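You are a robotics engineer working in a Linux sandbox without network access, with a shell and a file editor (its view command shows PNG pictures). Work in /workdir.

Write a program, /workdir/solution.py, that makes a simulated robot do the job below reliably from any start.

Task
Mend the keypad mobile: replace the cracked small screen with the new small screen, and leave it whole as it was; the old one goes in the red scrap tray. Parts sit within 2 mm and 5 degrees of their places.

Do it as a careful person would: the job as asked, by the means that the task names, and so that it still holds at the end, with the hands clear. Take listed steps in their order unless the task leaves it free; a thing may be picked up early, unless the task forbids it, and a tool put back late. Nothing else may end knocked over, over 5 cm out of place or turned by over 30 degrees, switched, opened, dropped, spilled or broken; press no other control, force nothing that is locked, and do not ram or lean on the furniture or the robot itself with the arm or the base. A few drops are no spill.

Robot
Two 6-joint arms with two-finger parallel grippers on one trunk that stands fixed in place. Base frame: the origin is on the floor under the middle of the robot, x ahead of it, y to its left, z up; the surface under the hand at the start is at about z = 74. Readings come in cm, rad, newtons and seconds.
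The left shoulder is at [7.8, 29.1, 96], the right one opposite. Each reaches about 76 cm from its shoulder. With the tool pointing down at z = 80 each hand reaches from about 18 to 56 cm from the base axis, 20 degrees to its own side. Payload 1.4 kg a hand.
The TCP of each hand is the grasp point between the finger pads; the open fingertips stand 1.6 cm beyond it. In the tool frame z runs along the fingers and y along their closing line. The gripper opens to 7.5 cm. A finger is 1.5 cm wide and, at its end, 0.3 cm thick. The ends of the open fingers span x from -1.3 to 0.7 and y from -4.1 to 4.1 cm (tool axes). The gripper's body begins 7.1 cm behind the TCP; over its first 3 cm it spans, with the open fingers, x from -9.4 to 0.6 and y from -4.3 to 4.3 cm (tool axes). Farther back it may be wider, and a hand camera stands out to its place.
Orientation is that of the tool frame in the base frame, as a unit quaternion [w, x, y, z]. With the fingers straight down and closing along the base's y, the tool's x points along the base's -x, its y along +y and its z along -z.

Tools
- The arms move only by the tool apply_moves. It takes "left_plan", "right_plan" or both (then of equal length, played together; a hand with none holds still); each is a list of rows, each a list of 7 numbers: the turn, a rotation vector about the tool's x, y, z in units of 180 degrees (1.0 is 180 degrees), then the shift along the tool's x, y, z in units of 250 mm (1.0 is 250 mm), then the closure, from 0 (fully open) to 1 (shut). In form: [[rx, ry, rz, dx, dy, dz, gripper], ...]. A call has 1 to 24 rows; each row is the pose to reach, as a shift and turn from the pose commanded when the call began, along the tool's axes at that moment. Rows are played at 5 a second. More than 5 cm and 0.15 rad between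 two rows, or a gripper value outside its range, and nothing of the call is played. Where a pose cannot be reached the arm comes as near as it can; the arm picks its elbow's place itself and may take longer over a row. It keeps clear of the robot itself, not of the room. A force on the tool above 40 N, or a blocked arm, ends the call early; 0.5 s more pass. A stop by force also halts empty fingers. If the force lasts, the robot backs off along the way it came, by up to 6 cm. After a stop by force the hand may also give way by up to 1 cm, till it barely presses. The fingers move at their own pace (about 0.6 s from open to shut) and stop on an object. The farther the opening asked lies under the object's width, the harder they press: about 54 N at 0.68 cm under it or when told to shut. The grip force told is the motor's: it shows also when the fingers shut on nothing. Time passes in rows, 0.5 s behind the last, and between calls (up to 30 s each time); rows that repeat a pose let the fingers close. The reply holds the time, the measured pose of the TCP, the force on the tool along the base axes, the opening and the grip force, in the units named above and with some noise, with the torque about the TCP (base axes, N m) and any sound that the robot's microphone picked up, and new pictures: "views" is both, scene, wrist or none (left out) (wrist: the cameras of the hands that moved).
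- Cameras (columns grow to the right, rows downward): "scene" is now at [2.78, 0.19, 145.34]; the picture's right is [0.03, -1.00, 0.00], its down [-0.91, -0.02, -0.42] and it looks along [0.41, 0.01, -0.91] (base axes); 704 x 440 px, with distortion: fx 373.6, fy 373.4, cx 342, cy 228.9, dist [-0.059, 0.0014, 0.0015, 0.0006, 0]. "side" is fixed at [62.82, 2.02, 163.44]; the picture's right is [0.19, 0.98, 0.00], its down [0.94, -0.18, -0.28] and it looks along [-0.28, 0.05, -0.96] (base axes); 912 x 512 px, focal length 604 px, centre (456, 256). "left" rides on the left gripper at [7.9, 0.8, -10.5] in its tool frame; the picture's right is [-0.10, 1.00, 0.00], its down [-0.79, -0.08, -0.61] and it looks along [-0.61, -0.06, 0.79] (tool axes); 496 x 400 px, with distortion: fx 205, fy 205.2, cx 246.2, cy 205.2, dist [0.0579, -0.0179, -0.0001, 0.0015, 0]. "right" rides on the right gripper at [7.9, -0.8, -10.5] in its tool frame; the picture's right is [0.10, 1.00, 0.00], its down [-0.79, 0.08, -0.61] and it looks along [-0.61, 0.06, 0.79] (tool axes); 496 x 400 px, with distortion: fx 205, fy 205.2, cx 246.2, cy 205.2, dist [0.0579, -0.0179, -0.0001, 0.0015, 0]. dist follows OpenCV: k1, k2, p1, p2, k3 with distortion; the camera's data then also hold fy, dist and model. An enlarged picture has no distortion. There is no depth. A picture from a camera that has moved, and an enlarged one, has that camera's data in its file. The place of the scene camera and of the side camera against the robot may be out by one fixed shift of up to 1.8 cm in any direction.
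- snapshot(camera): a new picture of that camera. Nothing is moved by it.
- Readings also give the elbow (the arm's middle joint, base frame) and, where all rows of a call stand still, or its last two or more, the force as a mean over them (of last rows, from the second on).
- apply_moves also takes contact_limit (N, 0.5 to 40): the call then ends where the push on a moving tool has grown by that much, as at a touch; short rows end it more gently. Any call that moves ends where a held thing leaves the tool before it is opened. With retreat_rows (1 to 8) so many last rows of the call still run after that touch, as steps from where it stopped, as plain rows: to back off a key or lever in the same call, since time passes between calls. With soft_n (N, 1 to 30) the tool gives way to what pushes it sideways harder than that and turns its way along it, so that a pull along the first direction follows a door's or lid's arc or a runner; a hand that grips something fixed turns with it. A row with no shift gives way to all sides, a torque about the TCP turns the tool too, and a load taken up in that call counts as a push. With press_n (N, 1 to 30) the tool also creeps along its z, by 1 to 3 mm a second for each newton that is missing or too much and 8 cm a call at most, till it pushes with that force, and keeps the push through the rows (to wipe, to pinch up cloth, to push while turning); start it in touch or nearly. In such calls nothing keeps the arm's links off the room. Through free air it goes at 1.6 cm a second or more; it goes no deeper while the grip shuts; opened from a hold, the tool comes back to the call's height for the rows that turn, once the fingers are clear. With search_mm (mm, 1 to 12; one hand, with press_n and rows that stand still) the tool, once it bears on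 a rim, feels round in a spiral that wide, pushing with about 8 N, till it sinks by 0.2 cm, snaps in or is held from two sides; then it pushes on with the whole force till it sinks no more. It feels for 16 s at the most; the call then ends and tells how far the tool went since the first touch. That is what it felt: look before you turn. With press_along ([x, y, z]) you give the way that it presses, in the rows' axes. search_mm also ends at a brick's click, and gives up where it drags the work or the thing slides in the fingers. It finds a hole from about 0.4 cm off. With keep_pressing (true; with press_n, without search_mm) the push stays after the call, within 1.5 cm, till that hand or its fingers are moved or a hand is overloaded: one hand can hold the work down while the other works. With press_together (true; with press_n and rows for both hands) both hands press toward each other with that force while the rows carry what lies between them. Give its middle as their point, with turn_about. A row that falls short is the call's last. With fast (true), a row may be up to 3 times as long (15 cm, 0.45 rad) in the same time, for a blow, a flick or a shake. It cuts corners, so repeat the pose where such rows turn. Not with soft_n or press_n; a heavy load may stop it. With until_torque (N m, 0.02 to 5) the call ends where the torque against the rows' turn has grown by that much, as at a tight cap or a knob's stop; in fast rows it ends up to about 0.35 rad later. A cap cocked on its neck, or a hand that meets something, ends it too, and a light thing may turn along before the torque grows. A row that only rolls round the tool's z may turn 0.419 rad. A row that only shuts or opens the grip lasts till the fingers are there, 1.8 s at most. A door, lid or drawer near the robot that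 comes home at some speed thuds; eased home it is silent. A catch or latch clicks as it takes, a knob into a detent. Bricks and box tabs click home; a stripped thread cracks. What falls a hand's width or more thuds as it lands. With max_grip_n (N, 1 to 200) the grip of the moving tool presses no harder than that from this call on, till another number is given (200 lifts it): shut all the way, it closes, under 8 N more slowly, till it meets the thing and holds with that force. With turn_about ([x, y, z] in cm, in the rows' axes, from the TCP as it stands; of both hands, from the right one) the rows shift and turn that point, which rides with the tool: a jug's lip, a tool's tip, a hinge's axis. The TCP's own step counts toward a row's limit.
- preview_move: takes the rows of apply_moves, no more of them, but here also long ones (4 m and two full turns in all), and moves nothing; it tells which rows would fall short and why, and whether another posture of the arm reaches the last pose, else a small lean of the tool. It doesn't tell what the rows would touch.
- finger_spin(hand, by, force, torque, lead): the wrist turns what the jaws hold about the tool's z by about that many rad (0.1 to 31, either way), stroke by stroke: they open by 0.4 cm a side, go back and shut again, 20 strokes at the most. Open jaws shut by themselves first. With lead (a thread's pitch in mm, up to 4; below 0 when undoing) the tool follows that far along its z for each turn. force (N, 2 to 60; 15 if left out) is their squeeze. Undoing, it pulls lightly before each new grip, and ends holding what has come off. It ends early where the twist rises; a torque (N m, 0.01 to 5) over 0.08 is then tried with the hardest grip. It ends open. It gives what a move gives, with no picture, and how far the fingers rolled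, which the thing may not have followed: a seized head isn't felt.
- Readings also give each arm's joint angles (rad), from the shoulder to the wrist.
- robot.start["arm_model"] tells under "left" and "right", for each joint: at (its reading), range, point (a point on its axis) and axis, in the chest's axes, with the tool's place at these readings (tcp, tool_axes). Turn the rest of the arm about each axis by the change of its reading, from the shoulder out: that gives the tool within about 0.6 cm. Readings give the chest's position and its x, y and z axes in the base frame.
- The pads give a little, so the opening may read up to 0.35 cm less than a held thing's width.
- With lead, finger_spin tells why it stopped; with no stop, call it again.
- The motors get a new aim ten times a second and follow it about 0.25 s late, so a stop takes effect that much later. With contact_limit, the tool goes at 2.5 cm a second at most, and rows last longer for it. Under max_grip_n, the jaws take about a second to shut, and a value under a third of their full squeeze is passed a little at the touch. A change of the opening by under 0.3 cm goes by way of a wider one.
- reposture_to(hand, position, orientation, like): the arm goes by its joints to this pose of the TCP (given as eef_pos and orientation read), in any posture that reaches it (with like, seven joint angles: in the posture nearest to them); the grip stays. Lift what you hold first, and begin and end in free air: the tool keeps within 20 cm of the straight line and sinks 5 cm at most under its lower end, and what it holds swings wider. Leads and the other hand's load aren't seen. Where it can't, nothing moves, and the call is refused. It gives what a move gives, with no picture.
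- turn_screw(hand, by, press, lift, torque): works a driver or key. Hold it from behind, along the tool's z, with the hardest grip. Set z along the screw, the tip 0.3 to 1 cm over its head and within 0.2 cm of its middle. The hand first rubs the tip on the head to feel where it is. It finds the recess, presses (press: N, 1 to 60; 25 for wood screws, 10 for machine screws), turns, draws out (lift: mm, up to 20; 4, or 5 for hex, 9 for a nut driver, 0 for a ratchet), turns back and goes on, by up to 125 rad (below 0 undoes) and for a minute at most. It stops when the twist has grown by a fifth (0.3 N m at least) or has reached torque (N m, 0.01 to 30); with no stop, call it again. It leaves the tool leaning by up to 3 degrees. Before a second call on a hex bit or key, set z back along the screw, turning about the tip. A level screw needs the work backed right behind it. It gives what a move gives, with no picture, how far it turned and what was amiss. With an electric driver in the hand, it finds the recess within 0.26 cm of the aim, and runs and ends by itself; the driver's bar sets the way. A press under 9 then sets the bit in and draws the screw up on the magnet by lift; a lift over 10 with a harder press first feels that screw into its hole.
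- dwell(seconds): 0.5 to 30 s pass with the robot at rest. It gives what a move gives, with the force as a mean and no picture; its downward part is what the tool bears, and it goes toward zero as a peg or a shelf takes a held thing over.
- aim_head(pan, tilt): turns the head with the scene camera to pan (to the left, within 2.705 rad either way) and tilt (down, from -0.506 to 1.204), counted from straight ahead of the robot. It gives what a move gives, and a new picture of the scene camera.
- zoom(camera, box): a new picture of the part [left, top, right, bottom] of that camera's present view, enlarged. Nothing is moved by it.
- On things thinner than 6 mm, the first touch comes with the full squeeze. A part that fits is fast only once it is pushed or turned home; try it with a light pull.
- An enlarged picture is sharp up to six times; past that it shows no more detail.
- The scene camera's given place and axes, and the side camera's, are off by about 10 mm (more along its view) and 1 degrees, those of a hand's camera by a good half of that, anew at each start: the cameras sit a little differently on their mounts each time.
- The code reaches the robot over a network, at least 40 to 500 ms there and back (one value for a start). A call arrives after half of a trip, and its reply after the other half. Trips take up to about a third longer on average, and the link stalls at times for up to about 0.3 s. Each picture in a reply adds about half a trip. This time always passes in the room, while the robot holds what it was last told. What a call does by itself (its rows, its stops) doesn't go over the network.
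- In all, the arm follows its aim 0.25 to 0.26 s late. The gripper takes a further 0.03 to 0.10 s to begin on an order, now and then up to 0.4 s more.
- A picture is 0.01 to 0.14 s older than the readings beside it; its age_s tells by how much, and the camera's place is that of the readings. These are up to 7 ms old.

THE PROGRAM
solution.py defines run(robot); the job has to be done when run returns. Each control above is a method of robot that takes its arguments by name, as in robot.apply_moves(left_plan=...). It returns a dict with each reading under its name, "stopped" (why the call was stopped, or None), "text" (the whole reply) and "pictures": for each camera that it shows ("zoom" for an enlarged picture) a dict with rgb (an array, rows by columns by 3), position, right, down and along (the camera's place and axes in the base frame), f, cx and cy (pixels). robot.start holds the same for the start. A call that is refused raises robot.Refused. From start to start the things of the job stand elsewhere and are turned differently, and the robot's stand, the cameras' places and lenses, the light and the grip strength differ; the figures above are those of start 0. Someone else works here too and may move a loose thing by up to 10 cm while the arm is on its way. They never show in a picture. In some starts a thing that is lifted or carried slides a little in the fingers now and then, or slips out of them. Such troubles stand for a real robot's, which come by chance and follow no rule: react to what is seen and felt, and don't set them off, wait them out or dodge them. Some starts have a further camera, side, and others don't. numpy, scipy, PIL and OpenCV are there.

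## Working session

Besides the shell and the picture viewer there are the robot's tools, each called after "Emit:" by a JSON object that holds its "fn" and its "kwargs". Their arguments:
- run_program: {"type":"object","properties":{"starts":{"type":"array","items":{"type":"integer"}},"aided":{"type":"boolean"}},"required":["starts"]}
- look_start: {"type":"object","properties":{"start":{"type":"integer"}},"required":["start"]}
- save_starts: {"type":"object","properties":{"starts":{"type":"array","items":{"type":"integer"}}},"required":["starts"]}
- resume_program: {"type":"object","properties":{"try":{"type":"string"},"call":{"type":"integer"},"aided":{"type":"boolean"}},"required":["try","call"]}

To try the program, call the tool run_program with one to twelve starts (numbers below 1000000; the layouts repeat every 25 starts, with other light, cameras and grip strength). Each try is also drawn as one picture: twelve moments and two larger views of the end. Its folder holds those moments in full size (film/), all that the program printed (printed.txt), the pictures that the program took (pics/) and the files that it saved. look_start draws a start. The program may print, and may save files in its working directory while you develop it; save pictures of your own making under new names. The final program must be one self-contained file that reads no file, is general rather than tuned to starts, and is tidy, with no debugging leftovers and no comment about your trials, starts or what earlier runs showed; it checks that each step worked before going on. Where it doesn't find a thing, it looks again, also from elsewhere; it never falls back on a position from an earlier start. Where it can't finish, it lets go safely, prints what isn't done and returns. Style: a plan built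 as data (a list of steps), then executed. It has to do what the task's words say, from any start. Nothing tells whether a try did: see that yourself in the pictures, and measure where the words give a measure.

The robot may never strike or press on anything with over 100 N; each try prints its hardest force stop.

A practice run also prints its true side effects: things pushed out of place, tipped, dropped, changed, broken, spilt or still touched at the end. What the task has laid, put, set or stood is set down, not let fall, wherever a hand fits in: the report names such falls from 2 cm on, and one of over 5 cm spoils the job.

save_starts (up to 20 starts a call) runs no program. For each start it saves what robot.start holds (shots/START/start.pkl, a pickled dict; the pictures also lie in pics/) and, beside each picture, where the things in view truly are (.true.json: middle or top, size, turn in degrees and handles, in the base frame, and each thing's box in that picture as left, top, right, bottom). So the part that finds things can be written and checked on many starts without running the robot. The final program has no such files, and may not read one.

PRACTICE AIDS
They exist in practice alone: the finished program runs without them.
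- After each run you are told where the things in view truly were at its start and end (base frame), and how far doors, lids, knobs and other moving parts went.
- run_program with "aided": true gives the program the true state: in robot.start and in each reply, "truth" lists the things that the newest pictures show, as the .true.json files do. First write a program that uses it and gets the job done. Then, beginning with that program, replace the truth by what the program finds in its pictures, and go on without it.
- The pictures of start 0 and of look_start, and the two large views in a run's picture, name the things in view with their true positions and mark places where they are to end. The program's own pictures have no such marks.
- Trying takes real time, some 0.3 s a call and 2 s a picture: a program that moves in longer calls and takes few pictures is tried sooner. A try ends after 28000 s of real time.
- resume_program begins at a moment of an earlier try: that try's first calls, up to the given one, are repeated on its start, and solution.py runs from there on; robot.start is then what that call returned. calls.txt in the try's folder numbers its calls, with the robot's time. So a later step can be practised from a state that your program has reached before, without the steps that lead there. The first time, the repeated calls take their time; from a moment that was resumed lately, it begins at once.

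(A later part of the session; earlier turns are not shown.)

```bash
cd /workdir && cat src/c_things.py src/d_arm.py
```

```text
# ---------------------------------------------------------------- the things of the job

BENCH = 74


def clamp_edges(side):
    """One of the two orange clamps that hold the mobile, without the side that touches it."""
    bar = rectangle(6.94, 1.6, (1.05, 1.416), ORANGE, (0, side * 3.197), .15, .3)
    screws = [rectangle(.462, .462, (1.416, 1.48), -ORANGE, (x, side * 3.308), .231, .12)
              for x in (-2.405, 2.405)]
    return np.concatenate([bar[bar['normal'][:, 1] * side > -.1], *screws])


PLATE = rectangle(13.97, 10.38, (0, 1.05), GREY, corner=.5, spacing=.7)
KEYS = [rectangle(.676, 1.026, 2.581, LIGHT, (-2.615 + .803 * row, 1.123 * column), .14, .25)
        for row, column in product(range(-2, 3), (-1, 0, 1)) if row < 2 or column == 0]
HOLDER = Shape(np.concatenate([PLATE, clamp_edges(1), clamp_edges(-1), *KEYS]), (11.3, 4.9, 2.5))


@dataclass(eq=False)
class Part:
    name: str
    shape: Shape
    size: tuple             # length, width, height
    seat: np.ndarray        # its place in the holder's frame
    tip: float              # how far above its underside the fingertips take it
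    squeeze: float          # N
    clicks: bool
    bars: tuple = ()        # (length, width, x, y) of its pieces, if it has a large hole

    def mask(self, view, place):
        """Leave what the part hides at a place out of a view."""
        for length, width, x, y in self.bars or [(*self.size[:2], 0, 0)]:
            view.block(carried(place @ shift(x, y), box(length, width, 0, self.size[2])))


SCREEN = Shape(np.concatenate([
    rectangle(4.421, 3.402, .436, LIGHT),
    rectangle(3.71, 3.141, .45, -LIGHT, (.214, 0)),
    rectangle(.345, 1.992, .45, ORANGE, (-1.971, 0), .06, .1)]))
FRAME = Shape(np.concatenate([
    rectangle(4.738, 3.751, (.372, .4), ANY, corner=.12),
    rectangle(4.159, 3.137, (.372, .4), ANY, corner=.12, hole=True)]))
SHELL = Shape(np.concatenate([
    rectangle(11.2, 4.803, (np.nan, .883), BLUE, corner=.865, spacing=.3),
    rectangle(4.181, 3.582, (.84, .9), BLUE, (-2.614, 0), .3, .3, hole=True),
    rectangle(3.945, 3.133, .9, BLUE, (2.694, 0), .2, .3, hole=True)]))
TRAY = Shape(rectangle(11.95, 9.45, (.5, 2.15), RED, corner=1.2, spacing=.4))

COVER = Part('front cover', SHELL, (11.2, 4.8, .9), shift(0, 0, 1.6), .15, 35, True,
             ((6.1, 4.8, 2.55, 0), (.9, 4.8, -5.15, 0), (11.2, .5, 0, 2.15), (11.2, .5, 0, -2.15)))
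CLIP = Part('screen clip', FRAME, (4.75, 3.75, .4), shift(2.6, 0, 1.95), .14, 28, True)
OLD_SCREEN = Part('cracked screen', SCREEN, (4.4, 3.4, .44), shift(2.6, 0, 1.8), .2, 18, False)
NEW_SCREEN = Part('new screen', SCREEN, (4.4, 3.4, .44), shift(2.6, 0, 1.8), .2, 18, False)


# ---------------------------------------------------------------- the arms

OPEN = 7.5
FINGERTIP = 1.69
JOINTS = [0, 1, 3, 4, 5, 6]                                 # the model's third joint is fixed
STICTION = np.array([2, -4.5, 7, -3, 2, 2.5]) / 1000        # how far the joints trail, rad
DOWN = turn(y=180)
WRIST = shift(-4.5, 0, -16.5)
HAND = [*product((-9.4, .6), (-4.3, 4.3), (-7.1,)), *product((7, 10.5), (-3, 3), (-9,))]
OUTERMOST = [(7.9, 0, -10.4), (-8, 0, -7.1)]                # the hand's camera and its back
SHOULDERS = 17.2                                            # the least x for these
MOUNTS = {'left': shift(7.92, .78, -10.44) @ turn(*np.degrees([-.496, -.547, 1.602])),
          'right': shift(7.92, -.78, -10.44) @ turn(*np.degrees([-.533, -.484, 1.415]))}

# Lines of a finger's outline as its camera sees it: from, to, outward, number of points.
# Tool frame, with y counted from the pad.
FINGER_LINES = [
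    ((.5, .01, 1.597), (-.553, .01, 1.602), (0, -1, 0), 5),
    ((-.553, .01, 1.602), (-1.819, .011, .192), (0, -1, 0), 6),
    ((-1.819, .011, .192), (-2.635, .062, -.743), (0, -1, 0), 8),
    ((-2.635, .062, -.743), (-4.728, .203, -3.083), (0, -1, 0), 8),
    ((.585, .12, 1.53), (.585, .22, 1.53), (0, 0, 1), 4),
    ((.543, .37, 1.118), (.552, .758, -1.076), (0, 1, 0), 14),
    ((.583, .794, -1.255), (.562, 2.559, -5.406), (0, 1, 0), 16)]
# Cuts through a finger: z, the least x, the thickness.
FINGER_CUTS = [(1.65, -.6, .33), (-1.2, -3.1, .8), (-6, -7.4, 2.9)]


def finger_edges():
    """Points, tangents and outward directions of the outline of both open fingers."""
    rows = [np.array([start + (end - start) * (i + .5) / count + (0, OPEN / 2, 0),
                      end - start, outward]) * (1, side, 1)
            for side in (1, -1) for *line, count in FINGER_LINES
            for start, end, outward in [np.array(line)] for i in range(count)]
    return np.array(rows).transpose(1, 0, 2)


def camera_mount(view, nominal):
    """The camera's pose on the hand, from the open fingers in its picture; None if unsure."""
    points, tangents, outward = finger_edges()
    view.pose = nominal
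    normals = view.edge_normals(points, tangents, outward)[1] * view.focal / 110
    shade = cv2.GaussianBlur(np.log(view.rgb.max(2) + 10), (0, 0), view.focal / 250)
    shifts = np.array(list(product(np.arange(-1.8, 1.81, .15), repeat=3)))
    trials = view.pixels(points - shifts[:, None])
    steps = view.sample(shade, trials + normals) - view.sample(shade, trials - normals)
    change = np.r_[shifts[np.minimum(steps, .6).mean(1).argmax()], 0, 0, 0]

    def misses(change):
        view.pose = shift(*change[:3]) @ nominal @ turn(*change[3:])
        return np.r_[((found - view.pixels(points)) * normals).sum(1)[contrast > 10],
                     .7 * change[3:]]

    view.pose = shift(*change[:3]) @ nominal
    for reach in (8, 4, 2, 2):
        pixels, normals, _ = view.edge_normals(points, tangents, outward)
        found, contrast = view.nearest_edges(pixels, normals, np.tile(-LIGHT, (len(points), 1)),
                                             np.full(len(points), reach))
        change = least_squares(misses, change, loss='cauchy', f_scale=reach / 5).x
    share = (np.abs(misses(change)) < .6).sum() / len(points)
    log('mount', change, round(share, 2))
    return view.pose if share > .7 else None


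class Chain:
    """The kinematics of one arm."""

    def __init__(self, start, side):
        model = start['arm_model'][side]
        chest = pose(start['chest position'], np.array(start['chest axes']).T)
        self.home, self.range = np.array(model['at'])[JOINTS], np.array(model['range'])[JOINTS]
        self.points = carried(chest, model['point'])[JOINTS]
        axes = np.array(model['axis'])[JOINTS] @ chest[:3, :3].T
        self.axes = axes / norm(axes, axis=1, keepdims=True)
        rotation = Rotation.from_matrix(np.array(model['tool_axes']).T).as_matrix()
        self.tool = chest @ pose(model['tcp'], rotation)

    def forward(self, joints):
        """The tool's pose, and the joints' points and axes."""
        frame, points, axes = np.eye(4), [], []
        turns = Rotation.from_rotvec(self.axes * (joints - self.home)[:, None]).as_matrix()
        for rotation, point, axis in zip(turns, self.points, self.axes):
            points.append(carried(frame, point))
            axes.append(frame[:3, :3] @ axis)
            frame = frame @ pose(point - rotation @ point, rotation)
        return frame @ self.tool, np.array(points), np.array(axes)

    def solve(self, target):
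        """Joint angles for a pose of the tool, or None where there are none."""
        joints = self.home.copy()
        for _ in range(25):
            tool, points, axes = self.forward(joints)
            error = np.r_[target[:3, 3] - tool[:3, 3], 20 * np.radians(angles(target @ inv(tool)))]
            if norm(error) < .02:
                joints[5] = (joints[5] + np.pi) % (2 * np.pi) - np.pi
                return joints
            moves = np.c_[np.cross(axes, tool[:3, 3] - points), 20 * axes]
            step = np.linalg.solve(moves @ moves.T + np.eye(6), moves @ error)
            joints += step * min(1, .7 / np.abs(step).max())
            joints[:5] = joints[:5].clip(*self.range[:5].T)
        return None


class Arm:
    """One arm. Its targets are true poses: what its camera has shown of the error in the
    readings is allowed for, as a shift of the wrist and a turn about it."""

    def __init__(self, robot, side):
        self.robot, self.side = robot, side
        self.chain = Chain(robot.start, side)
        self.lens = View(robot.start['pictures'][side])
        self.reply = robot.start
        self.command = self.reading
        self.gap = OPEN
        self.mount, self.calibrated = MOUNTS[side], False
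        self.offset, self.twist = np.zeros(3), np.eye(3)
        self.heard = ''
        self.parked = False
        self.refused = []

    def read(self, name):
        return self.reply[f'{self.side}_{name}']

    @property
    def reading(self):
        rotation = Rotation.from_quat(self.read('orientation'), scalar_first=True)
        return pose(self.read('eef_pos'), rotation.as_matrix())

    @property
    def tool(self):
        return self.truly(self.reading)

    @property
    def aim(self):
        return self.truly(self.command)

    def truly(self, reading):
        wrist = reading @ WRIST
        return pose(wrist[:3, 3] + self.offset, self.twist @ wrist[:3, :3]) @ inv(WRIST)

    def order(self, target):
        wrist = target @ WRIST
        return pose(wrist[:3, 3] - self.offset, self.twist.T @ wrist[:3, :3]) @ inv(WRIST)

    def correct(self, error):
        """Take in that all the camera sees is truly at error @ where it seemed."""
        truly, read = error @ self.tool @ WRIST, self.reading @ WRIST
        self.offset, self.twist = (truly - read)[:3, 3], truly[:3, :3] @ read[:3, :3].T

    def strain(self, target):
        """How awkward a pose is for the arm: infinite if it is out of reach or unsafe."""
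        order = self.order(target)
        ahead = carried(order, OUTERMOST)[:, 0].min() - SHOULDERS
        if (ahead < 0 or carried(target, HAND)[:, 2].min() < BENCH + 3.5
                or any(apart(order, other) < 4.5 and norm(angles(inv(order) @ other)) < 5
                       for other in self.refused)
                or norm((order @ WRIST)[:2, 3] - self.chain.points[0, :2]) > 62):
            return np.inf
        joints = self.chain.solve(order)
        if joints is None:
            return np.inf
        spare = np.abs(self.chain.range - joints[:, None]).min(1)
        if abs(joints[5]) > self.chain.range[5, 1] or spare.min() < .06 or spare[2] < .3:
            return np.inf
        return (30 * max(.7 - spare[2], 0) + 30 * max(.2 - spare.min(), 0)
                + 6 * max(1 - ahead, 0))

    def jump(self, target):
        """Go by the joints, through free air."""
        order = self.order(target)
        quaternion = Rotation.from_matrix(order[:3, :3]).as_quat(scalar_first=True)
        try:
            reply = self.robot.reposture_to(hand=self.side, position=order[:3, 3].tolist(),
                                            orientation=quaternion.tolist())
        except self.robot.Refused as refusal:
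            self.refused.append(order)
            raise Trouble(refusal)
        self.take_in(reply, order)

    def play(self, targets, **options):
        """Pass through poses, five a second."""
        for first in range(0, len(targets), 24):
            orders = [self.order(target) for target in targets[first:first + 24]]
            steps = [inv(self.command) @ order for order in orders]
            rows = [[*(angles(step) / 180).tolist(), *(step[:3, 3] / 25).tolist(),
                     1 - self.gap / OPEN] for step in steps]
            self.take_in(self.robot.apply_moves(**{f'{self.side}_plan': rows}, **options),
                         orders[-1])

    def take_in(self, reply, order):
        self.reply, self.command, self.parked = reply, order, False
        self.heard += str(reply.get('heard', ''))
        if reply.get('heard'): log('heard', reply['heard'])  #DEV
        if reply['stopped']:
            self.command = self.reading
            raise Trouble(reply['stopped'])

    def line(self, start, target, pace):
        change = inv(start) @ target
        count = int(max(norm(change[:3, 3]) / pace, norm(angles(change)) / 6)) + 1
        return [between(start, target, (i + 1) / count) for i in range(count)]

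    def move(self, *targets, pace=3):
        """Go in straight lines, at pace cm a row."""
        self.play([frame for start, target in zip((self.aim, *targets), targets)
                   for frame in self.line(start, target, pace)])

    def tremble(self, path, strengths):
        """Follow a path while every joint rocks to and fro against its friction."""
        joints = np.array(self.read('joint angles'))[JOINTS]
        back = inv(self.chain.forward(joints)[0])
        self.play([frame @ back @ self.chain.forward(
            joints + STICTION * strength * (-1) ** (i // 2))[0]
            for i, (frame, strength) in enumerate(zip(path, strengths))])

    def settle(self, target, within):
        """Come to rest within (x, y, z) of a pose, shaking off friction with a fading tremble."""
        if norm((target - self.aim)[:3, 3]) > 1.5 or norm(angles(inv(self.aim) @ target)) > 3:
            self.move(target, pace=1.5)
        trail = np.zeros(3)
        for count in range(8):
            strengths = np.r_[np.linspace(2.2 + .1 * count, .4, 23), 0] * (-1) ** count
            self.tremble([target @ shift(*-trail)] * 24, strengths)
            miss = (inv(target) @ self.tool)[:3, 3]
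            log('   settle', (self.tool - target)[:3, 3])
            if (np.abs(miss) < within).all():
                break
            trail = (trail + .3 * miss).clip(-.15, .15)

    def ease(self, target, circle=0):
        """Go slowly to a pose close by, trembling slightly, and in circles if asked."""
        start, path = self.aim, []
        for i, size in enumerate(np.r_[1:4, np.full(14, 4), np.linspace(4, 0, 7)] / 4):
            aside = circle * size * np.array([np.cos(i * np.pi / 4.5), np.sin(i * np.pi / 4.5)])
            path.append(shift(*aside) @ between(start, target, min((i + 1) / 10, 1)))
        self.tremble(path, np.r_[np.full(10, 1.4), np.linspace(1.4, .4, 13), 0])
        log('   ease', (self.tool - target)[:3, 3], self.read('force'))

    def set_gap(self, gap, rows=3, **options):
        self.gap = gap
        self.play([self.aim] * rows, **options)

    def rise(self):
        """Draw the hand up to where it may go by the joints."""
        if self.aim[2, 3] < BENCH + 10:
            self.move(self.above(self.aim), pace=2)

    def above(self, target):
        """A pose high over a target, drawn in toward the shoulder if it has to be."""
        high = at_height(target, max(BENCH + 10.2, target[2, 3]))
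        inward = np.r_[self.chain.points[0, :2] - high[:2, 3], 0]
        return min((pose(inward * by / norm(inward)) @ high for by in (0, 2, 4, -2)),
                   key=lambda frame: min(self.strain(frame), 99))

    def park(self):
        """Leave the bench to the head's camera and the other arm."""
        if not self.parked:
            self.rise()
            self.jump(shift(28, 34 if self.side == 'left' else -34, BENCH + 26) @ DOWN)
            self.parked = True

    def calibrate(self):
        """Find where the camera sits on the hand, from the open fingers; True if that worked."""
        self.set_gap(OPEN, 4)
        self.lens.pose = MOUNTS[self.side]
        view = enlarge(self.robot, self.side, self.lens, finger_edges()[0], 12)
        mount = camera_mount(view, MOUNTS[self.side])
        if mount is not None:
            self.mount = mount
        return mount is not None

    def view(self, points):
        """A picture from the hand, enlarged round some points, with the fingers left out."""
        self.lens.pose = self.tool @ self.mount
        view = enlarge(self.robot, self.side, self.lens, points, 5)
        view.pose = self.lens.pose
        pad = self.read('opening') / 2
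        for side, cuts in product((1, -1), zip(FINGER_CUTS, FINGER_CUTS[1:])):
            view.block(carried(self.tool, [(x, side * (pad + y), z) for z, least, thick in cuts
                                           for x, y in product((least, .62), (0, thick))]))
        return view


def enlarge(robot, camera, whole, points, margin):
    """An enlarged part of a camera's whole view that takes in some points."""
    pixels, size = whole.pixels(points), whole.size
    low, high = (pixels.min(0) - margin).clip(0, size), (pixels.max(0) + margin).clip(0, size)
    half = size * max(((high - low) / size).max(), 1 / 6) / 2
    middle = ((low + high) / 2).clip(half, size - half)
    corners = [int(value) for value in np.r_[middle - half, middle + half]]
    return View(robot.zoom(camera=camera, box=corners)['pictures']['zoom'])
```

```bash
cd /workdir && cat src/e_job.py; cat make.py logdev.py few.py ed.py lg.sh d.py sr.py
```

```text
# ---------------------------------------------------------------- the job

CARRY = BENCH + 4.2     # the height of a carried part's underside
FOUND = .72             # the share of a thing's edges that has to show
SURE = .8               # the share at which there is no need to look further
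AHEAD = shift(41, 0, BENCH)     # the middle of what the hands reach
GRIPPING = .15, .1, .06         # how nearly the tool has to stand at its pose to grip


@dataclass
class Grip:
    """A way to take a part by its long sides: which arm, from which end, at what slant."""
    arm: Arm
    flip: float
    pitch: float

    def on(self, part):
        """The tool's pose in the part's frame."""
        corner = .55 * abs(np.sin(np.radians(self.pitch)))
        return (shift(z=part.tip + corner) @ turn(z=self.flip) @ turn(y=-self.pitch)
                @ shift(z=FINGERTIP) @ DOWN)


def bare_bench(view, holder, parts):
    """A function that tells how far a point of the bench is from anything that isn't bench."""
    half, cell = 160, .25
    middle = pose((*holder[:2, 3], BENCH))
    image, shown = view.from_above(middle, half, cell)
    hue = cv2.GaussianBlur(image / (image.sum(2, keepdims=True) + 1), (0, 0), .8)
    steps = np.arange(-half, half + 1) * cell
    distance = np.hypot(steps[None], steps[:, None])
    ring = hue[shown & (distance > 9) & (distance < 18)][::10]
    usual = ring[(norm(ring[:, None] - ring, axis=2) < .012).sum(1).argmax()]
    bare = shown & (norm(hue - usual, axis=2) < .026)
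    bare = cv2.medianBlur(bare.astype(np.uint8), 3)
    for corners in parts:
        cells = (corners[:, :2] - middle[:2, 3]) / cell + half
        cv2.fillConvexPoly(bare, cv2.convexHull(cells.astype(np.int32)), 0)
    room = cv2.distanceTransform(np.pad(bare, 1), cv2.DIST_L2, 5)[1:-1, 1:-1] * cell
    dump('bare', image=image, room=room)

    def clearance(point):
        x, y = np.round((point[:2] - middle[:2, 3]) / cell + half).astype(int).clip(0, 2 * half)
        return room[y, x]
    return clearance


def cracked(view, place):
    """Whether thin bright lines run over the glass of the screen at this place."""
    image, shown = view.from_above(place @ shift(.2, 0, .45), 33, .04)
    grey = image.mean(2)
    lines = cv2.morphologyEx(grey, cv2.MORPH_TOPHAT, np.ones((7, 7))) > 8 + .15 * grey
    log('   cracks', (lines & shown).mean() * 100)
    return (lines & shown).mean() > .02


class Job:
    def __init__(self, robot):
        self.robot = robot
        self.arms = [Arm(robot, 'left'), Arm(robot, 'right')]
        self.pans = cycle((0, .25, -.25))
        self.head = self.clearance = None
        self.holder = self.tray = AHEAD
        self.untouched = {COVER, CLIP, OLD_SCREEN}  # parts still as they were built in
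        self.places = {part: self.holder @ part.seat for part in self.untouched}
        self.arm = self.part = self.held = None     # the arm at work, its part, the part's pose

    # ------------------------------------------------------------ looking

    def head_view(self, points):
        view = enlarge(self.robot, 'scene', self.head, points, 5)
        view.pose = self.head.pose
        return view

    def clear_view(self):
        for arm in self.arms:
            arm.park()

    def engage(self, arm):
        """Let one arm work and the other stand aside."""
        for other in self.arms:
            if other is not arm:
                other.park()
        self.arm = arm

    def lookout(self, place, arms):
        """Bring a hand's camera high over a place; True if one of the arms gets there."""
        for pitch, angle, arm in product((0, 14, -14, 28), (0, 45, -45), arms):
            target = at_height(place, BENCH + 11) @ turn(z=angle) @ turn(y=-pitch) @ DOWN
            if arm.strain(target) < np.inf:
                self.engage(arm)
                arm.rise()
                arm.jump(target)
                return True
        return False

    def outlooks(self, near, span, hands):
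        """A camera and a patch of the bench, one after another: the head's first, then a hand's."""
        self.clear_view()
        steps = 2 * span * np.arange(-2, 3)
        patches = [pose((*near[:2, 3], BENCH)) @ shift(x, y) for x, y in product(steps, steps)]
        for patch in sorted(patches, key=lambda patch: apart(patch, near)):
            if (np.abs(patch - AHEAD)[:2, 3] < np.array([26, 32]) + span).all():
                yield self.head_view, patch
        for x, y in product((-12, 0), (0, 14, -14)):
            if self.lookout(self.holder @ shift(x, y), hands):
                yield self.arm.view, self.holder @ shift(x - 3, y)

    def search(self, name, shape, near, span, hide=(), accept=None):
        """Look for a thing all over the bench, beginning near a place."""
        first = shape is HOLDER
        best = FOUND, None
        for look, guess in self.outlooks(near, span, [] if first else self.arms):
            guess = at_height(guess, BENCH)
            for reach, rises in ((span + 1, (0, 1)), (1, (-.4, 0, .4))):
                view = look(carried(guess, box(*[2 * (reach + shape.radius)] * 2, 0, 2)))
                for corners in hide:
                    view.block(corners)
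                share, seen = seek(view, shape, guess, reach, 180, rises, 3 if first else .6, 2)
                log('search', name, look == self.head_view, share, vec(seen))
                guess = levelled(seen)
                if share < FOUND / 2:
                    break
            if share > best[0] and (accept is None or accept(view, seen)):
                best = share, seen
            if best[0] > SURE:
                break
        if best[1] is None:
            raise Trouble(f'the {name} was not found')
        return best[1]

    def search_part(self, part):
        hide = [HOLDER.surroundings(self.holder, -2.7)] if COVER in self.untouched else []
        accept = None
        if part.shape is SCREEN:
            def accept(view, place):
                return cracked(view, place) == (part is OLD_SCREEN)
        if part is not OLD_SCREEN and OLD_SCREEN not in self.untouched:
            hide.append(SCREEN.surroundings(self.places[OLD_SCREEN], .5))
        near = self.places.get(part, self.holder)
        self.places[part] = levelled(self.search(part.name, part.shape, near, 11, hide, accept))

    def look_round(self):
        """Find the mobile in its holder, and the tray. The holder stands level on the bench,
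        which shows how the head's camera is off."""
        self.clear_view()
        self.head = View(self.robot.aim_head(pan=next(self.pans), tilt=1.05)['pictures']['scene'])
        seen = self.search('mobile', HOLDER, self.holder, 26)
        ray = self.head.pose[:3, 3] - seen[:3, 3]
        holder = levelled(pose(ray * (BENCH - seen[2, 3]) / ray[2]) @ seen)
        self.head.pose = holder @ inv(seen) @ self.head.pose
        for part, place in self.places.items():
            if self.in_seat(part, place, .45):
                self.places[part] = holder @ inv(self.holder) @ place
        self.holder = holder
        self.tray = at_height(levelled(self.search('scrap tray', TRAY, holder, 22)), BENCH)

    def align(self, view, span=.6):
        """Learn from the holder in a hand's picture where that hand truly is."""
        rough = span > 2
        share, seen = seek(view, HOLDER, self.holder, span, 8 if rough else 2,
                           (-1.2, 0, 1.2) if rough else (0,), 1.5, 6)
        if span > 1:
            share, seen = seek(view, HOLDER, seen, .5, 1.5, height=1)
        log('  align', share, vec(inv(self.holder) @ seen))
        if share < .5:
            raise Trouble("the holder does not show in the hand's picture")
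        self.arm.correct(self.holder @ inv(seen))
        view.pose = self.arm.tool @ self.arm.mount

    def holder_view(self, margin=0):
        return self.arm.view(carried(self.holder, box(12.5 + margin, 8.6 + margin, 1, 3)))

    def calibrate(self, arm=None):
        """Over the holder, measure where a hand's camera sits and how its readings err."""
        arm = arm or min(self.arms, key=lambda arm: apart(pose(arm.chain.points[0]), self.holder))
        if not any(self.lookout(self.holder @ shift(x), [arm]) and arm.calibrate()
                   for x in (1, -2, -5)):
            raise Trouble("the fingers do not show clearly in the hand's picture")
        self.align(self.holder_view(12), 6)
        log('  bias', arm.offset, angles(pose(rotation=arm.twist)))
        arm.calibrated = True
        for other in self.arms:
            if not other.calibrated:
                other.offset = arm.offset

    def in_seat(self, part, place, within):
        error = inv(self.holder @ part.seat) @ place
        angle = abs(heading(error))
        return (norm(error[:2, 3]) < within and abs(error[2, 3]) < 1.5 * within
                and min(angle, 180 - angle if part is CLIP else 180) < 20 * within)

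    def in_tray(self, place):
        return (np.abs((inv(self.tray) @ place)[:2, 3]) < (4.5, 3.3)).all() \
            and place[2, 3] < self.tray[2, 3] + 1.8

    # ------------------------------------------------------------ planning

    def seat_for(self, part, arm):
        yield 0, self.holder @ part.seat
        if part is CLIP:
            yield 5, self.holder @ part.seat @ turn(z=180)

    def tray_for(self, part, arm):
        """Places in the tray: on the arm's side of it, leaning if the arm is short."""
        outward = self.tray[:2, 3] - arm.chain.points[0, :2]
        outward = np.r_[outward / norm(outward), 0]
        nearer = (-3 * outward @ self.tray[:3, :3]).clip((-1.8, -.7, 0), (1.8, .7, 0))
        middle = carried(self.tray, nearer + (0, 0, .4))
        start = heading(self.places[part])
        for lean, angle in product((0, 8, 15, 22, 28), (0, 20, -20, 40, -40, 70, -70)):
            yield (lean / 2 + abs(angle) / 20,
                   pose(middle + (0, 0, .045 * lean)) @ turn(*np.cross(outward, (0, 0, lean)))
                   @ turn(z=start + angle))

    def bench_for(self, part, arm):
        """Bare places on the bench, the nearest and least turned first."""
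        length, width, _ = part.size
        start, spots = levelled(self.places[part]), []
        for x, y, angle in product(range(22, 62), range(-30, 31), (0, 25, -25, 50, -50, 90, -90)):
            middle = np.array([x, y])
            if self.clearance(middle) > width / 2 + 2.4:
                along = np.radians(heading(start) + angle)
                along = np.array([np.cos(along), np.sin(along)]) * (length - width) / 2
                if min(self.clearance(middle + side * along) for side in (1, -1)) > width / 2 + 1.8:
                    beyond = max(norm(middle) - norm(self.holder[:2, 3]), 0)
                    spots.append((norm(middle - start[:2, 3]) / 3 + abs(angle) / 20 + beyond,
                                  x, y, angle))
        for cost, x, y, angle in sorted(spots)[:1500:5]:
            yield cost, shift(x, y, BENCH) @ turn(z=heading(start) + angle)

    def effort(self, arm, hold, start, end):
        """How awkward it is to carry a part to a place and down; hold is the tool on the part."""
        start, high = (at_height(place, CARRY + 1) @ hold for place in (start, end))
        total = 0
        for target in (end @ hold, high, between(start, high, .33), between(start, high, .67)):
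            total = max(total, arm.strain(target))
            if total == np.inf:
                break
        return total

    def best_place(self, arm, hold, start, places, limit=np.inf):
        """The easiest of some (cost, place), if it costs less than a limit."""
        best = limit, None
        for cost, place in sorted(places, key=lambda option: option[0]):
            if cost >= best[0]:
                break
            cost += self.effort(arm, hold, start, place)
            if cost < best[0]:
                best = cost, place
        return best

    def route(self, part, start, goal):
        """The easiest grip that takes a part from start to one of a goal's places; or None."""
        best = np.inf, None
        for arm in self.arms:
            places = list(goal(part, arm))
            for pitch, flip in product((0, 7, -7, 14, -14, 21, -21, 28), (0, 180)):
                grip = Grip(arm, flip, pitch)
                cost = abs(pitch) / 1.5 + flip / 90 + 3 * (not arm.calibrated)
                if cost < best[0]:
                    cost += self.effort(arm, grip.on(part), start, start)
                if cost < best[0]:
                    more, place = self.best_place(arm, grip.on(part), start, places, best[0] - cost)
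                    if place is not None:
                        best = cost + more, grip
        return best[1]

    def relay(self, goal):
        """As a goal: places on the bench from which another grip takes a part to this goal."""
        def places(part, arm):
            return [(cost, spot) for cost, spot in list(self.bench_for(part, arm))[::10]
                    if self.route(part, spot, goal)]
        return places

    # ------------------------------------------------------------ handling

    def see(self, part, span, swing, rises=(-.15, 0, .15)):
        """Look at a part with the working hand; True if it is about where it was."""
        guess = self.places[part]
        view = self.arm.view(part.shape.surroundings(guess, span + (swing > 30) * 2))
        share, seen = seek(view, part.shape, guess, span, swing, rises)
        if span > 1:
            share, seen = seek(view, part.shape, seen, .4, 4, (-.3, 0, .3))
        log('  see', part.name, share, vec(inv(guess) @ seen))
        found = share > FOUND
        if found and part.shape is SCREEN and span > 4:
            found = cracked(view, seen) == (part is OLD_SCREEN)
        if found:
            self.places[part] = seen
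        return found

    def approach(self, part, grip):
        """Bring the hand high over a part and see it; True if it lies as the grip expects."""
        arm, expected = grip.arm, self.places[part]
        arm.rise()
        arm.jump(arm.above(expected @ grip.on(part)))
        arm.set_gap(part.size[1] + 1.3)
        if part in self.untouched:
            view = self.holder_view(3)
            self.align(view, 1.8)
            log('  there', part.name, seek(view, part.shape, self.places[part], .4, 4, (0,), .1, 2)[0])
            return True
        self.places[part] = levelled(expected)
        if not (self.see(part, 3, 12, (-.8, 0, .8)) or self.see(part, 12, 180, (-.8, .8))):
            self.search_part(part)
            return False
        return (apart(self.places[part], expected) < 2.5
                and abs(heading(inv(expected) @ self.places[part])) < 8)

    def take(self, part, grip):
        """Lower the open fingers round a part, grip it and lift it."""
        arm, hold, width = grip.arm, grip.on(part), part.size[1]
        seated = self.in_seat(part, self.places[part], .45)
        if seated:
            flipped = abs(heading(inv(self.holder) @ self.places[part])) > 90
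< truncated lines 317-323 >
..., seek(view, part.shape, self.places[part], .4, 4, (0,), .1, 2)[0])
            elif not self.see(part, 1, 5):
                raise Trouble(f'the {part.name} is no longer under the hand')
            arm.settle(raised(self.places[part], height) @ hold, .25 if height else GRIPPING)
        self.untouched.discard(part)
        for _ in range(3):
            arm.set_gap(0, 6, max_grip_n=part.squeeze)
            spare = arm.read('opening') - width
            log('  shut', spare, vec(inv(self.places[part] @ hold) @ arm.tool))
            if -.35 < spare < .12:
                break
            arm.set_gap(width + 1.3)
            if not seated:
                raise Trouble(f'the fingers missed the {part.name}')
            hold = raised(hold, .08 * np.sign(spare))
            arm.settle(self.places[part] @ hold, GRIPPING)
        else:
            raise Trouble(f'the fingers get no hold of the {part.name}')
        self.part, self.held = part, inv(arm.tool) @ self.places[part]
        self.lift()
        self.check_hold()

    def lift(self):
        """Draw the gripped part straight up, ever harder, till it has come free."""
        arm, part = self.arm, self.part
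        start, low = arm.aim, arm.tool[2, 3]
        for height in np.arange(2.2, 7, .9):
            arm.move(raised(start, height), pace=.3)
            log('  lift', height, arm.tool[2, 3] - low, arm.read('force'), arm.read('opening'))
            if arm.tool[2, 3] - low > 1.2:
                return
        arm.move(start, pace=.5)
        self.let_go()
        raise Trouble(f'the {part.name} does not come off')

    def holding(self):
        return self.part is not None and abs(self.arm.read('opening') - self.part.size[1]) < .45

    def check_hold(self, view=None):
        """See how the part lies in the fingers."""
        part, arm = self.part, self.arm
        if not self.holding():
            raise Trouble(f'the {part.name} has left the fingers')
        guess = arm.tool @ self.held
        view = view or arm.view(part.shape.surroundings(guess, 1))
        share, seen = seek(view, part.shape, guess, .2, 1, (0,), .04, 1)
        if share < .8:
            tries = [seek(view, part.shape, guess @ turn(y=slant), 1.2, 5, (-.3, 0, .3), .5, 6)
                     for slant in (0, -8, 8)]
            share, seen = surest([(share + .15, seen), *tries])
        log('  held', part.name, share, vec(inv(guess) @ seen))
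        if share < .6:
            raise Trouble(f'the {part.name} does not lie right in the fingers')
        self.held = inv(arm.tool) @ seen
        part.mask(view, seen)

    def carry(self, goal):
        """Carry the held part low over the bench to the best of a goal's places."""
        arm, hold = self.arm, inv(self.held)
        here = arm.aim @ self.held
        _, place = self.best_place(arm, hold, here, goal(self.part, arm))
        if place is None:
            raise Trouble(f'there is no place in reach for the {self.part.name}')
        log('  carry', vec(place))
        arm.move(at_height(here, CARRY + .2) @ hold, at_height(place, CARRY) @ hold, pace=1.2)
        return place

    def let_go(self):
        """Open the fingers where the part rests, and draw the hand up."""
        arm, part = self.arm, self.part
        self.places[part] = arm.tool @ self.held
        arm.set_gap(part.size[1] + .9, 4)
        self.part = None
        arm.move(raised(arm.aim, 1.5), pace=.4)
        arm.move(raised(arm.aim, 2.5), pace=1.5)

    def set_down(self, place):
        """Lower the held part till it bears on something, and let go."""
        arm, target = self.arm, place @ inv(self.held)
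        arm.move(raised(target, 1.8), pace=.6)
        heights = [arm.tool[2, 3]]
        for height in np.arange(1.5, -3, -.3):
            arm.move(raised(target, height))
            heights.append(arm.tool[2, 3])
            if len(heights) > 2 and heights[-3] - heights[-1] < .2:
                log('  touch', height, np.array(heights) - target[2, 3], arm.read('force'))
                arm.move(raised(target, height + .4))
                self.let_go()
                return
        raise Trouble(f'the {self.part.name} finds nothing to rest on')

    def put_on_bench(self, goal):
        part = self.part
        place = self.carry(goal)
        self.check_hold()
        self.set_down(place)
        self.places[part] = levelled(self.places[part])
        if not self.see(part, 1.5, 8, (-.4, 0, .4)):
            raise Trouble(f'the {part.name} does not lie where it was put')

    def see_tray(self):
        """Look for the tray with the working hand; gives how far it was from its last place."""
        for span, swing in ((2.5, 8), (12, 90)):
            view = self.arm.view(TRAY.surroundings(self.tray, span))
            if self.part:
                self.part.mask(view, self.arm.tool @ self.held)
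            share, seen = seek(view, TRAY, self.tray, span, swing, (-.6, -.3, 0, .3, .6), .6, 2)
            log('  tray', share, vec(inv(self.tray) @ seen))
            if share > .6:
                before, self.tray = self.tray, levelled(seen)
                return apart(before, self.tray)
        raise Trouble("the scrap tray does not show in the hand's picture")

    def put_in_tray(self, goal):
        part = self.part
        self.carry(goal)
        for _ in range(4):
            moved = self.see_tray()
            place = self.carry(goal)
            if moved < 1.5:
                break
        self.check_hold()
        self.set_down(place)
        self.see_tray()
        self.places[part] = at_height(levelled(self.places[part]), self.tray[2, 3] + .4)
        if not self.see(part, 2, 15, (-.4, 0, .4)):
            self.search_part(part)
        if not self.in_tray(self.places[part]):
            raise Trouble(f'the {part.name} is not in the tray')

    def push_home(self, seat):
        """Ease the held part down into its seat, feeling round for it; True once it is there."""
        arm, part = self.arm, self.part
        arm.heard = ''
        pushes = ((.35, 0), (.7, .25), (1.4, .35)) if part.clicks else ((.15, 0), (.35, .2))
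        for depth, circle in pushes:
            arm.ease(raised(seat, -depth) @ inv(self.held), circle)
            error = (inv(seat) @ arm.tool @ self.held)[:3, 3]
            log('  pushed', depth, error)
            if part.clicks and any(sound in arm.heard for sound in ('snap', 'click')):
                return True
            if not part.clicks and error[2] < .08 and norm(error[:2]) < .18:
                return True
        return not part.clicks and error[2] < .25 and norm(error[:2]) < .25

    def put_in_seat(self, goal):
        arm, part = self.arm, self.part
        seat = self.carry(goal)
        for attempt in range(4):
            view = arm.view(np.r_[carried(self.holder, box(12.5, 8.6, 1, 3)),
                                  part.shape.surroundings(arm.tool @ self.held, .6)])
            self.check_hold(view)
            self.align(view, 1.8)
            arm.settle(raised(seat, .9) @ inv(self.held), .3)
            view = self.holder_view()
            part.mask(view, arm.tool @ self.held)
            self.align(view)
            arm.settle(raised(seat, .6) @ inv(self.held), (.08, .08, .25))
            if self.push_home(seat):
                break
            arm.move(raised(seat, 2.2) @ inv(self.held), pace=.4)
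        else:
            raise Trouble(f'the {part.name} does not go home')
        arm.move(raised(seat, -.1) @ inv(self.held))
        self.let_go()
        view = self.holder_view()
        self.align(view)
        share, seen = seek(view, part.shape, seat, .4, 4, (0,), .1, 2)
        log('  seated', share, vec(inv(seat) @ seen))
        if share < FOUND or not self.in_seat(part, seen, .15):
            raise Trouble(f'the {part.name} does not sit right')
        self.places[part] = seen

    def bring(self, part, where):
        """Take a part from wherever it is to the 'bench', the 'tray' or its 'seat'."""
        goal, put = {'bench': (self.bench_for, self.put_on_bench),
                     'tray': (self.tray_for, self.put_in_tray),
                     'seat': (self.seat_for, self.put_in_seat)}[where]
        self.clear_view()
        self.clearance = bare_bench(
            self.head_view(carried(AHEAD, box(52, 72, 0, 0))), self.holder,
            [other.shape.surroundings(place, .3) for other, place in self.places.items()])
        for _ in range(8):
            way, action = goal, put
            grip = self.route(part, self.places[part], way)
            if grip is None:
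                way, action = self.relay(goal), self.put_on_bench
                grip = self.route(part, self.places[part], way)
            if grip is None:
                raise Trouble(f'the {part.name} or its place is out of reach')
            log('grip', part.name, grip.arm.side, grip.flip, grip.pitch, way is goal)
            self.engage(grip.arm)
            if not grip.arm.calibrated:
                self.calibrate(grip.arm)
            elif self.approach(part, grip):
                self.take(part, grip)
                action(way)
                if way is goal:
                    return
        raise Trouble(f'the {part.name} does not stay put')

    def recover(self):
        """After trouble: lay a held part on the bench, open the hand and draw it up."""
        arm, part = self.arm, self.part
        if arm is None:
            return
        if self.holding():
            arm.move(raised(arm.aim, max(CARRY - (arm.aim @ self.held)[2, 3], 0)), pace=.5)
            self.set_down(self.carry(self.bench_for))
        elif part is not None:
            self.places[part] = at_height(levelled(arm.tool @ self.held), BENCH + .8)
            self.part = None
        arm.rise()
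        arm.set_gap(OPEN)
        arm.calibrated = False


TRIES = 6
PLAN = [
    ('find the mobile and the scrap tray', Job.look_round, ()),
    ('measure the nearer hand', Job.calibrate, ()),
    ('find the new screen', Job.search_part, (NEW_SCREEN,)),
    ('take off the front cover', Job.bring, (COVER, 'bench')),
    ('take off the screen clip', Job.bring, (CLIP, 'bench')),
    ('put the cracked screen in the scrap tray', Job.bring, (OLD_SCREEN, 'tray')),
    ('put in the new screen', Job.bring, (NEW_SCREEN, 'seat')),
    ('click on the screen clip', Job.bring, (CLIP, 'seat')),
    ('click on the front cover', Job.bring, (COVER, 'seat')),
]


def attempt(job, action, arguments=(), tries=3, remedies=()):
    """Do one step, starting it over after trouble; True once it has worked."""
    for _ in range(tries):
        try:
            action(job, *arguments)
            return True
        except (Trouble, job.robot.Refused) as trouble:
            print('Trouble:', trouble)
            log('TROUBLE', trouble)
        for remedy in remedies:
            attempt(job, remedy)
    return False


def run(robot):
    job = Job(robot)
    for done, (name, action, arguments) in enumerate(PLAN):
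        log('====', name)
        if not attempt(job, action, arguments, TRIES, (Job.recover, Job.look_round)):
            print('Not done:', '; '.join(step[0] for step in PLAN[done:]))
            break
    attempt(job, Job.clear_view)
import glob,re,sys
s=''.join(open(f).read() for f in sorted(glob.glob('/workdir/src/[a-e]_*.py')))
mode=sys.argv[1] if len(sys.argv)>1 else 'dev'
if mode=='final':
    s=''.join(l for l in s.splitlines(True) if '#DEV' not in l and not re.match(r'\s*(log|dump)\(',l))
    s=re.sub(r'\bseek\(','locate(',s)
else:
    s+=open('/workdir/logdev.py').read()
    for extra in sys.argv[2:]: s+=open(extra).read()
open('/workdir/solution.py','w').write(s); compile(s,'s','exec')
import pickle as _pk, time as _tm
np.set_printoptions(precision=2,suppress=True,linewidth=200)
_LOG=[]; _N=[0]
def vec(T): return np.r_[T[:3,3],angles(T)]
def log(*a):
    if not _LOG: _LOG.append(open('log.txt','w'))
    print(' '.join(' '.join(str(round(float(x),2) if isinstance(x,(float,np.floating)) else x).split()) for x in a),file=_LOG[0],flush=True)
def dump(name,**k):
    _N[0]+=1; _pk.dump(k,open(f'{_N[0]:03d}_{name}.pkl','wb'))
def seek(view,shape,guess,*a,**k):
    t=_tm.process_time(); r=locate(view,shape,guess,*a,**k)
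    name=[n for n,v in globals().items() if v is shape][0]
    dump(name,jpg=cv2.imencode('.png',view.rgb.astype('u1'))[1],f=view.focal,c=view.centre,pose=view.pose,blocked=cv2.imencode('.png',view.blocked)[1],guess=guess,a=a,k=k,r=r,t=_tm.process_time()-t); _LOG and _LOG[0].write(f'#{_N[0]} '); return r
TRIES = 3
def edit(name,*pairs):
    p='/workdir/src/'+name; s=open(p).read()
    for a,b in zip(pairs[::2],pairs[1::2]):
        if isinstance(a,tuple):
            i=s.index(a[0]); j=s.index(a[1],i+1); s=s[:i]+b+s[j:]
        else:
            assert s.count(a)==1,(s.count(a),a); s=s.replace(a,b)
    open(p,'w').write(s)
#!/bin/bash
# lg.sh run "from-pattern" [lines]
awk -v p="$2" '$0~p{f=1} f' /workdir/runs/$1/log.txt | grep -v "search mobile\|search scrap" | sed 's/\[ /[/g; s/ \]/]/g' | cut -c1-140 | head -${3:-200}
# development helpers
import json,glob,pickle,sys,time
for _f in sorted(glob.glob('/workdir/src/[a-e]_*.py')): exec(compile(open(_f).read(),_f,'exec'))
np.set_printoptions(precision=3,suppress=True,linewidth=170)
def load(f):
    f=f.replace('.png','').replace('.json','')
    p=json.load(open(f+'.json')); p['rgb']=cv2.imread(f+'.png')[...,::-1].copy(); return p
def vec(T): return np.r_[T[:3,3],angles(T)]
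def draw(v,k=1.5):
    im=cv2.resize(v.rgb[...,::-1].astype('u1'),None,fx=k,fy=k,interpolation=cv2.INTER_CUBIC); f=v.last
    for u,vis,us,ag in zip(f['pixels'],f['visible'],f['usable'],f['agree']):
        if vis and abs(u).max()<3000: cv2.circle(im,tuple(int(x) for x in((u+.5)*k-.5)*16),20,(0,255,0) if ag else (0,0,255) if us else (255,255,0),-1,cv2.LINE_AA,4)
    return im
def sheet(ims,n,out='v/a.png'):
    H=max(i.shape[0] for i in ims);W=max(i.shape[1] for i in ims)
    ims=[np.pad(i,((0,H-i.shape[0]),(0,W-i.shape[1]),(0,0))) for i in ims]
    while len(ims)%n: ims.append(ims[0]*0)
    cv2.imwrite(out,np.vstack([np.hstack(ims[i:i+n]) for i in range(0,len(ims),n)]))
def log(*a): print(*a)
def rec(f):
    d=pickle.load(open(f,'rb')); v=View.__new__(View); v.rgb=cv2.imdecode(d['jpg'],1).astype('f4'); v.focal=d['f']; v.centre=d['c']; v.pose=d['pose']; v.blocked=cv2.imdecode(d['blocked'],0)
    return v,globals()[f.split('/')[-1][4:-4]],d
def pk(run,n): return glob.glob(f'/workdir/runs/{run}*/{n:03d}_*.pkl')[0]
def showrec(f,k=1.,redo=False):
    v,sh,d=rec(f); r=locate(v,sh,d['guess'],*d['a'],**d['k']) if redo else d['r']
    q,T=fit(v,sh,r[1],(.05,),.01,.01); im=draw(v,k); cv2.putText(im,f.split('/')[-2][4:]+' '+f.split('/')[-1][:-4]+f' {r[0]:.2f}',(3,14),0,.5,(0,255,255),1); return im
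exec(open('/workdir/d.py').read())
n,k=int(sys.argv[1]),float(sys.argv[2])
sheet([showrec(pk(a.split(':')[0],int(i)),k) for a in sys.argv[3:] for i in a.split(':')[1].split(',')],n)
```

```bash
cd /workdir && sed -n 305,330p src/e_job.py; cat exp.py; ls runs | tail -20; cat t.py | head -60
```

```text
        if not (self.see(part, 3, 12, (-.8, 0, .8)) or self.see(part, 12, 180, (-.8, .8))):
            self.search_part(part)
            return False
        return (apart(self.places[part], expected) < 2.5
                and abs(heading(inv(expected) @ self.places[part])) < 8)

    def take(self, part, grip):
        """Lower the open fingers round a part, grip it and lift it."""
        arm, hold, width = grip.arm, grip.on(part), part.size[1]
        seated = self.in_seat(part, self.places[part], .45)
        if seated:
            flipped = abs(heading(inv(self.holder) @ self.places[part])) > 90
            self.places[part] = self.holder @ part.seat @ turn(z=180 * flipped)
        arm.move(raised(self.places[part], 2.6) @ hold, pace=2)
        for height in (part.size[2] + .5, 0):
            if seated:
                view = self.holder_view()
                self.align(view, 1)
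                log('  there', part.name, seek(view, part.shape, self.places[part], .4, 4, (0,), .1, 2)[0])
            elif not self.see(part, 1, 5):
                raise Trouble(f'the {part.name} is no longer under the hand')
            arm.settle(raised(self.places[part], height) @ hold, .25 if height else GRIPPING)
        self.untouched.discard(part)
        for _ in range(3):
            arm.set_gap(0, 6, max_grip_n=part.squeeze)
            spare = arm.read('opening') - width
def probe(job, flip):
    arm = job.arm
    hold = Grip(arm, flip, 0 if arm.side == 'left' else 7).on(CLIP)
    target = raised(job.holder @ CLIP.seat, 2.2) @ hold
    arm.rise(); arm.jump(arm.above(target)); arm.set_gap(5)
    job.align(job.holder_view(3), 1.8)
    arm.move(target, pace=2)
    job.align(job.holder_view(), 1)
    e = lambda: '%d,%d,%d' % tuple(np.round(100 * (arm.tool - target)[:3, 3]))
    rng = np.random.default_rng(1)
    def raw(gaps, dz=None, **k):
        dz = dz if dz is not None else [0] * len(gaps)
        r = job.robot.apply_moves(**{arm.side + '_plan': [[0, 0, 0, 0, 0, z / 25, 1 - g / OPEN] for g, z in zip(gaps, dz)]}, **k)
        arm.reply = r; arm.gap = gaps[-1]
    def series(name, f, n):
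        for rep in range(4):
            arm.gap = 5
            arm.move(shift(*rng.normal(size=2) * .3, 1) @ target, target, pace=.5)
            out = [e()]; t = arm.reply['t']
            for i in range(n):
                f(i); out.append(e())
            log('S', name, *out, 'dt', (arm.reply['t'] - t) / n)
    a = lambda i: (4, 5) if i % 2 else (5, 4)
    series('wig.03', lambda i: raw([5] * 12, [.03, 0] * 6), 5)
    series('wig.01', lambda i: raw([5] * 12, [.01, 0] * 6), 3)
    series('ramp', lambda i: raw(list(np.linspace(*a(i), 13)[1:])), 5)
    series('limit ramp', lambda i: raw(list(np.linspace(*a(i), 13)[1:]), max_grip_n=28), 5)
    series('flutter', lambda i: raw([4.6, 5] * 6, max_grip_n=200), 4)
PLAN = PLAN[:2] + [('p0', probe, (0,))]
TRIES = 1
018_start221
019_start208
019_start301
019_start304
019_start305
019_start306
019_start309
019_start310
019_start311
019_start312
019_start313
020_start208
020_start305
020_start311
021_start304
021_start311
022_start208
022_start311
023_start208
023_start311
exec(open('/workdir/d.py').read())
import re
def val(view, place):
    image, shown = view.from_above(place @ shift(.2, 0, .45), 33, .04)
    grey = image.mean(2)
    lines = cv2.morphologyEx(grey, cv2.MORPH_TOPHAT, np.ones((7, 7))) > 8 + .15 * grey
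    return (lines & shown).mean()*100, view.focal/norm((view.pose-place)[:3,3]), shown.mean()
D={'new':[],'cracked':[]}
for f in sorted(glob.glob('runs/01[579]*/log.txt')):
    for l in open(f):
        m=re.search(r'#(\d+) +(?:see|search|there) (new|cracked) screen (?:True |False )?([\d.]+)',l)
        if m and float(m[3])>.8:
            try: v,sh,d=rec(f[:-7]+'%03d_SCREEN.pkl'%int(m[1]))
            except Exception: continue
            D[m[2]].append(val(v,d['r'][1]))
for k,a in D.items():
    a=np.array(a); print(k,len(a))
    for lo,hi in ((0,12),(12,20),(20,33),(33,50),(50,200)):
        b=a[(a[:,1]>=lo)&(a[:,1]<hi)]
        if len(b): print('  ',lo,hi,len(b),np.percentile(b[:,0],[0,10,50,90,100]),b[:,2].min())
```

```bash
cd /workdir && cp -r src src_023 && python3 t.py; grep -h "shut" runs/019*/log.txt | awk '{print $2}' | sort -n | uniq -c | head -40
```

```text
new 106
   12 20 22 [0. 0. 0. 0. 0.] 1.0
   20 33 44 [0.    0.    0.    1.254 2.695] 0.9979950991312097
   50 200 40 [0.    0.    0.    0.047 0.245] 1.0
cracked 61
   12 20 7 [27.935 31.196 35.264 38.182 41.591] 1.0
   20 33 26 [23.301 25.061 31.198 35.264 36.244] 1.0
   33 50 22 [20.717 21.227 23.825 26.258 30.675] 1.0
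   50 200 6 [19.113 19.793 22.455 23.836 24.081] 1.0
      1 -3.75
      1 -3.74
      2 -3.4
      3 -0.12
      2 -0.11
      8 -0.1
     11 -0.09
     13 -0.08
     10 -0.07
      5 -0.06
      4 -0.05
      1 -0.04
      2 -0.03
      1 0.31
      1 0.33
      1 0.35
      1 0.36
```

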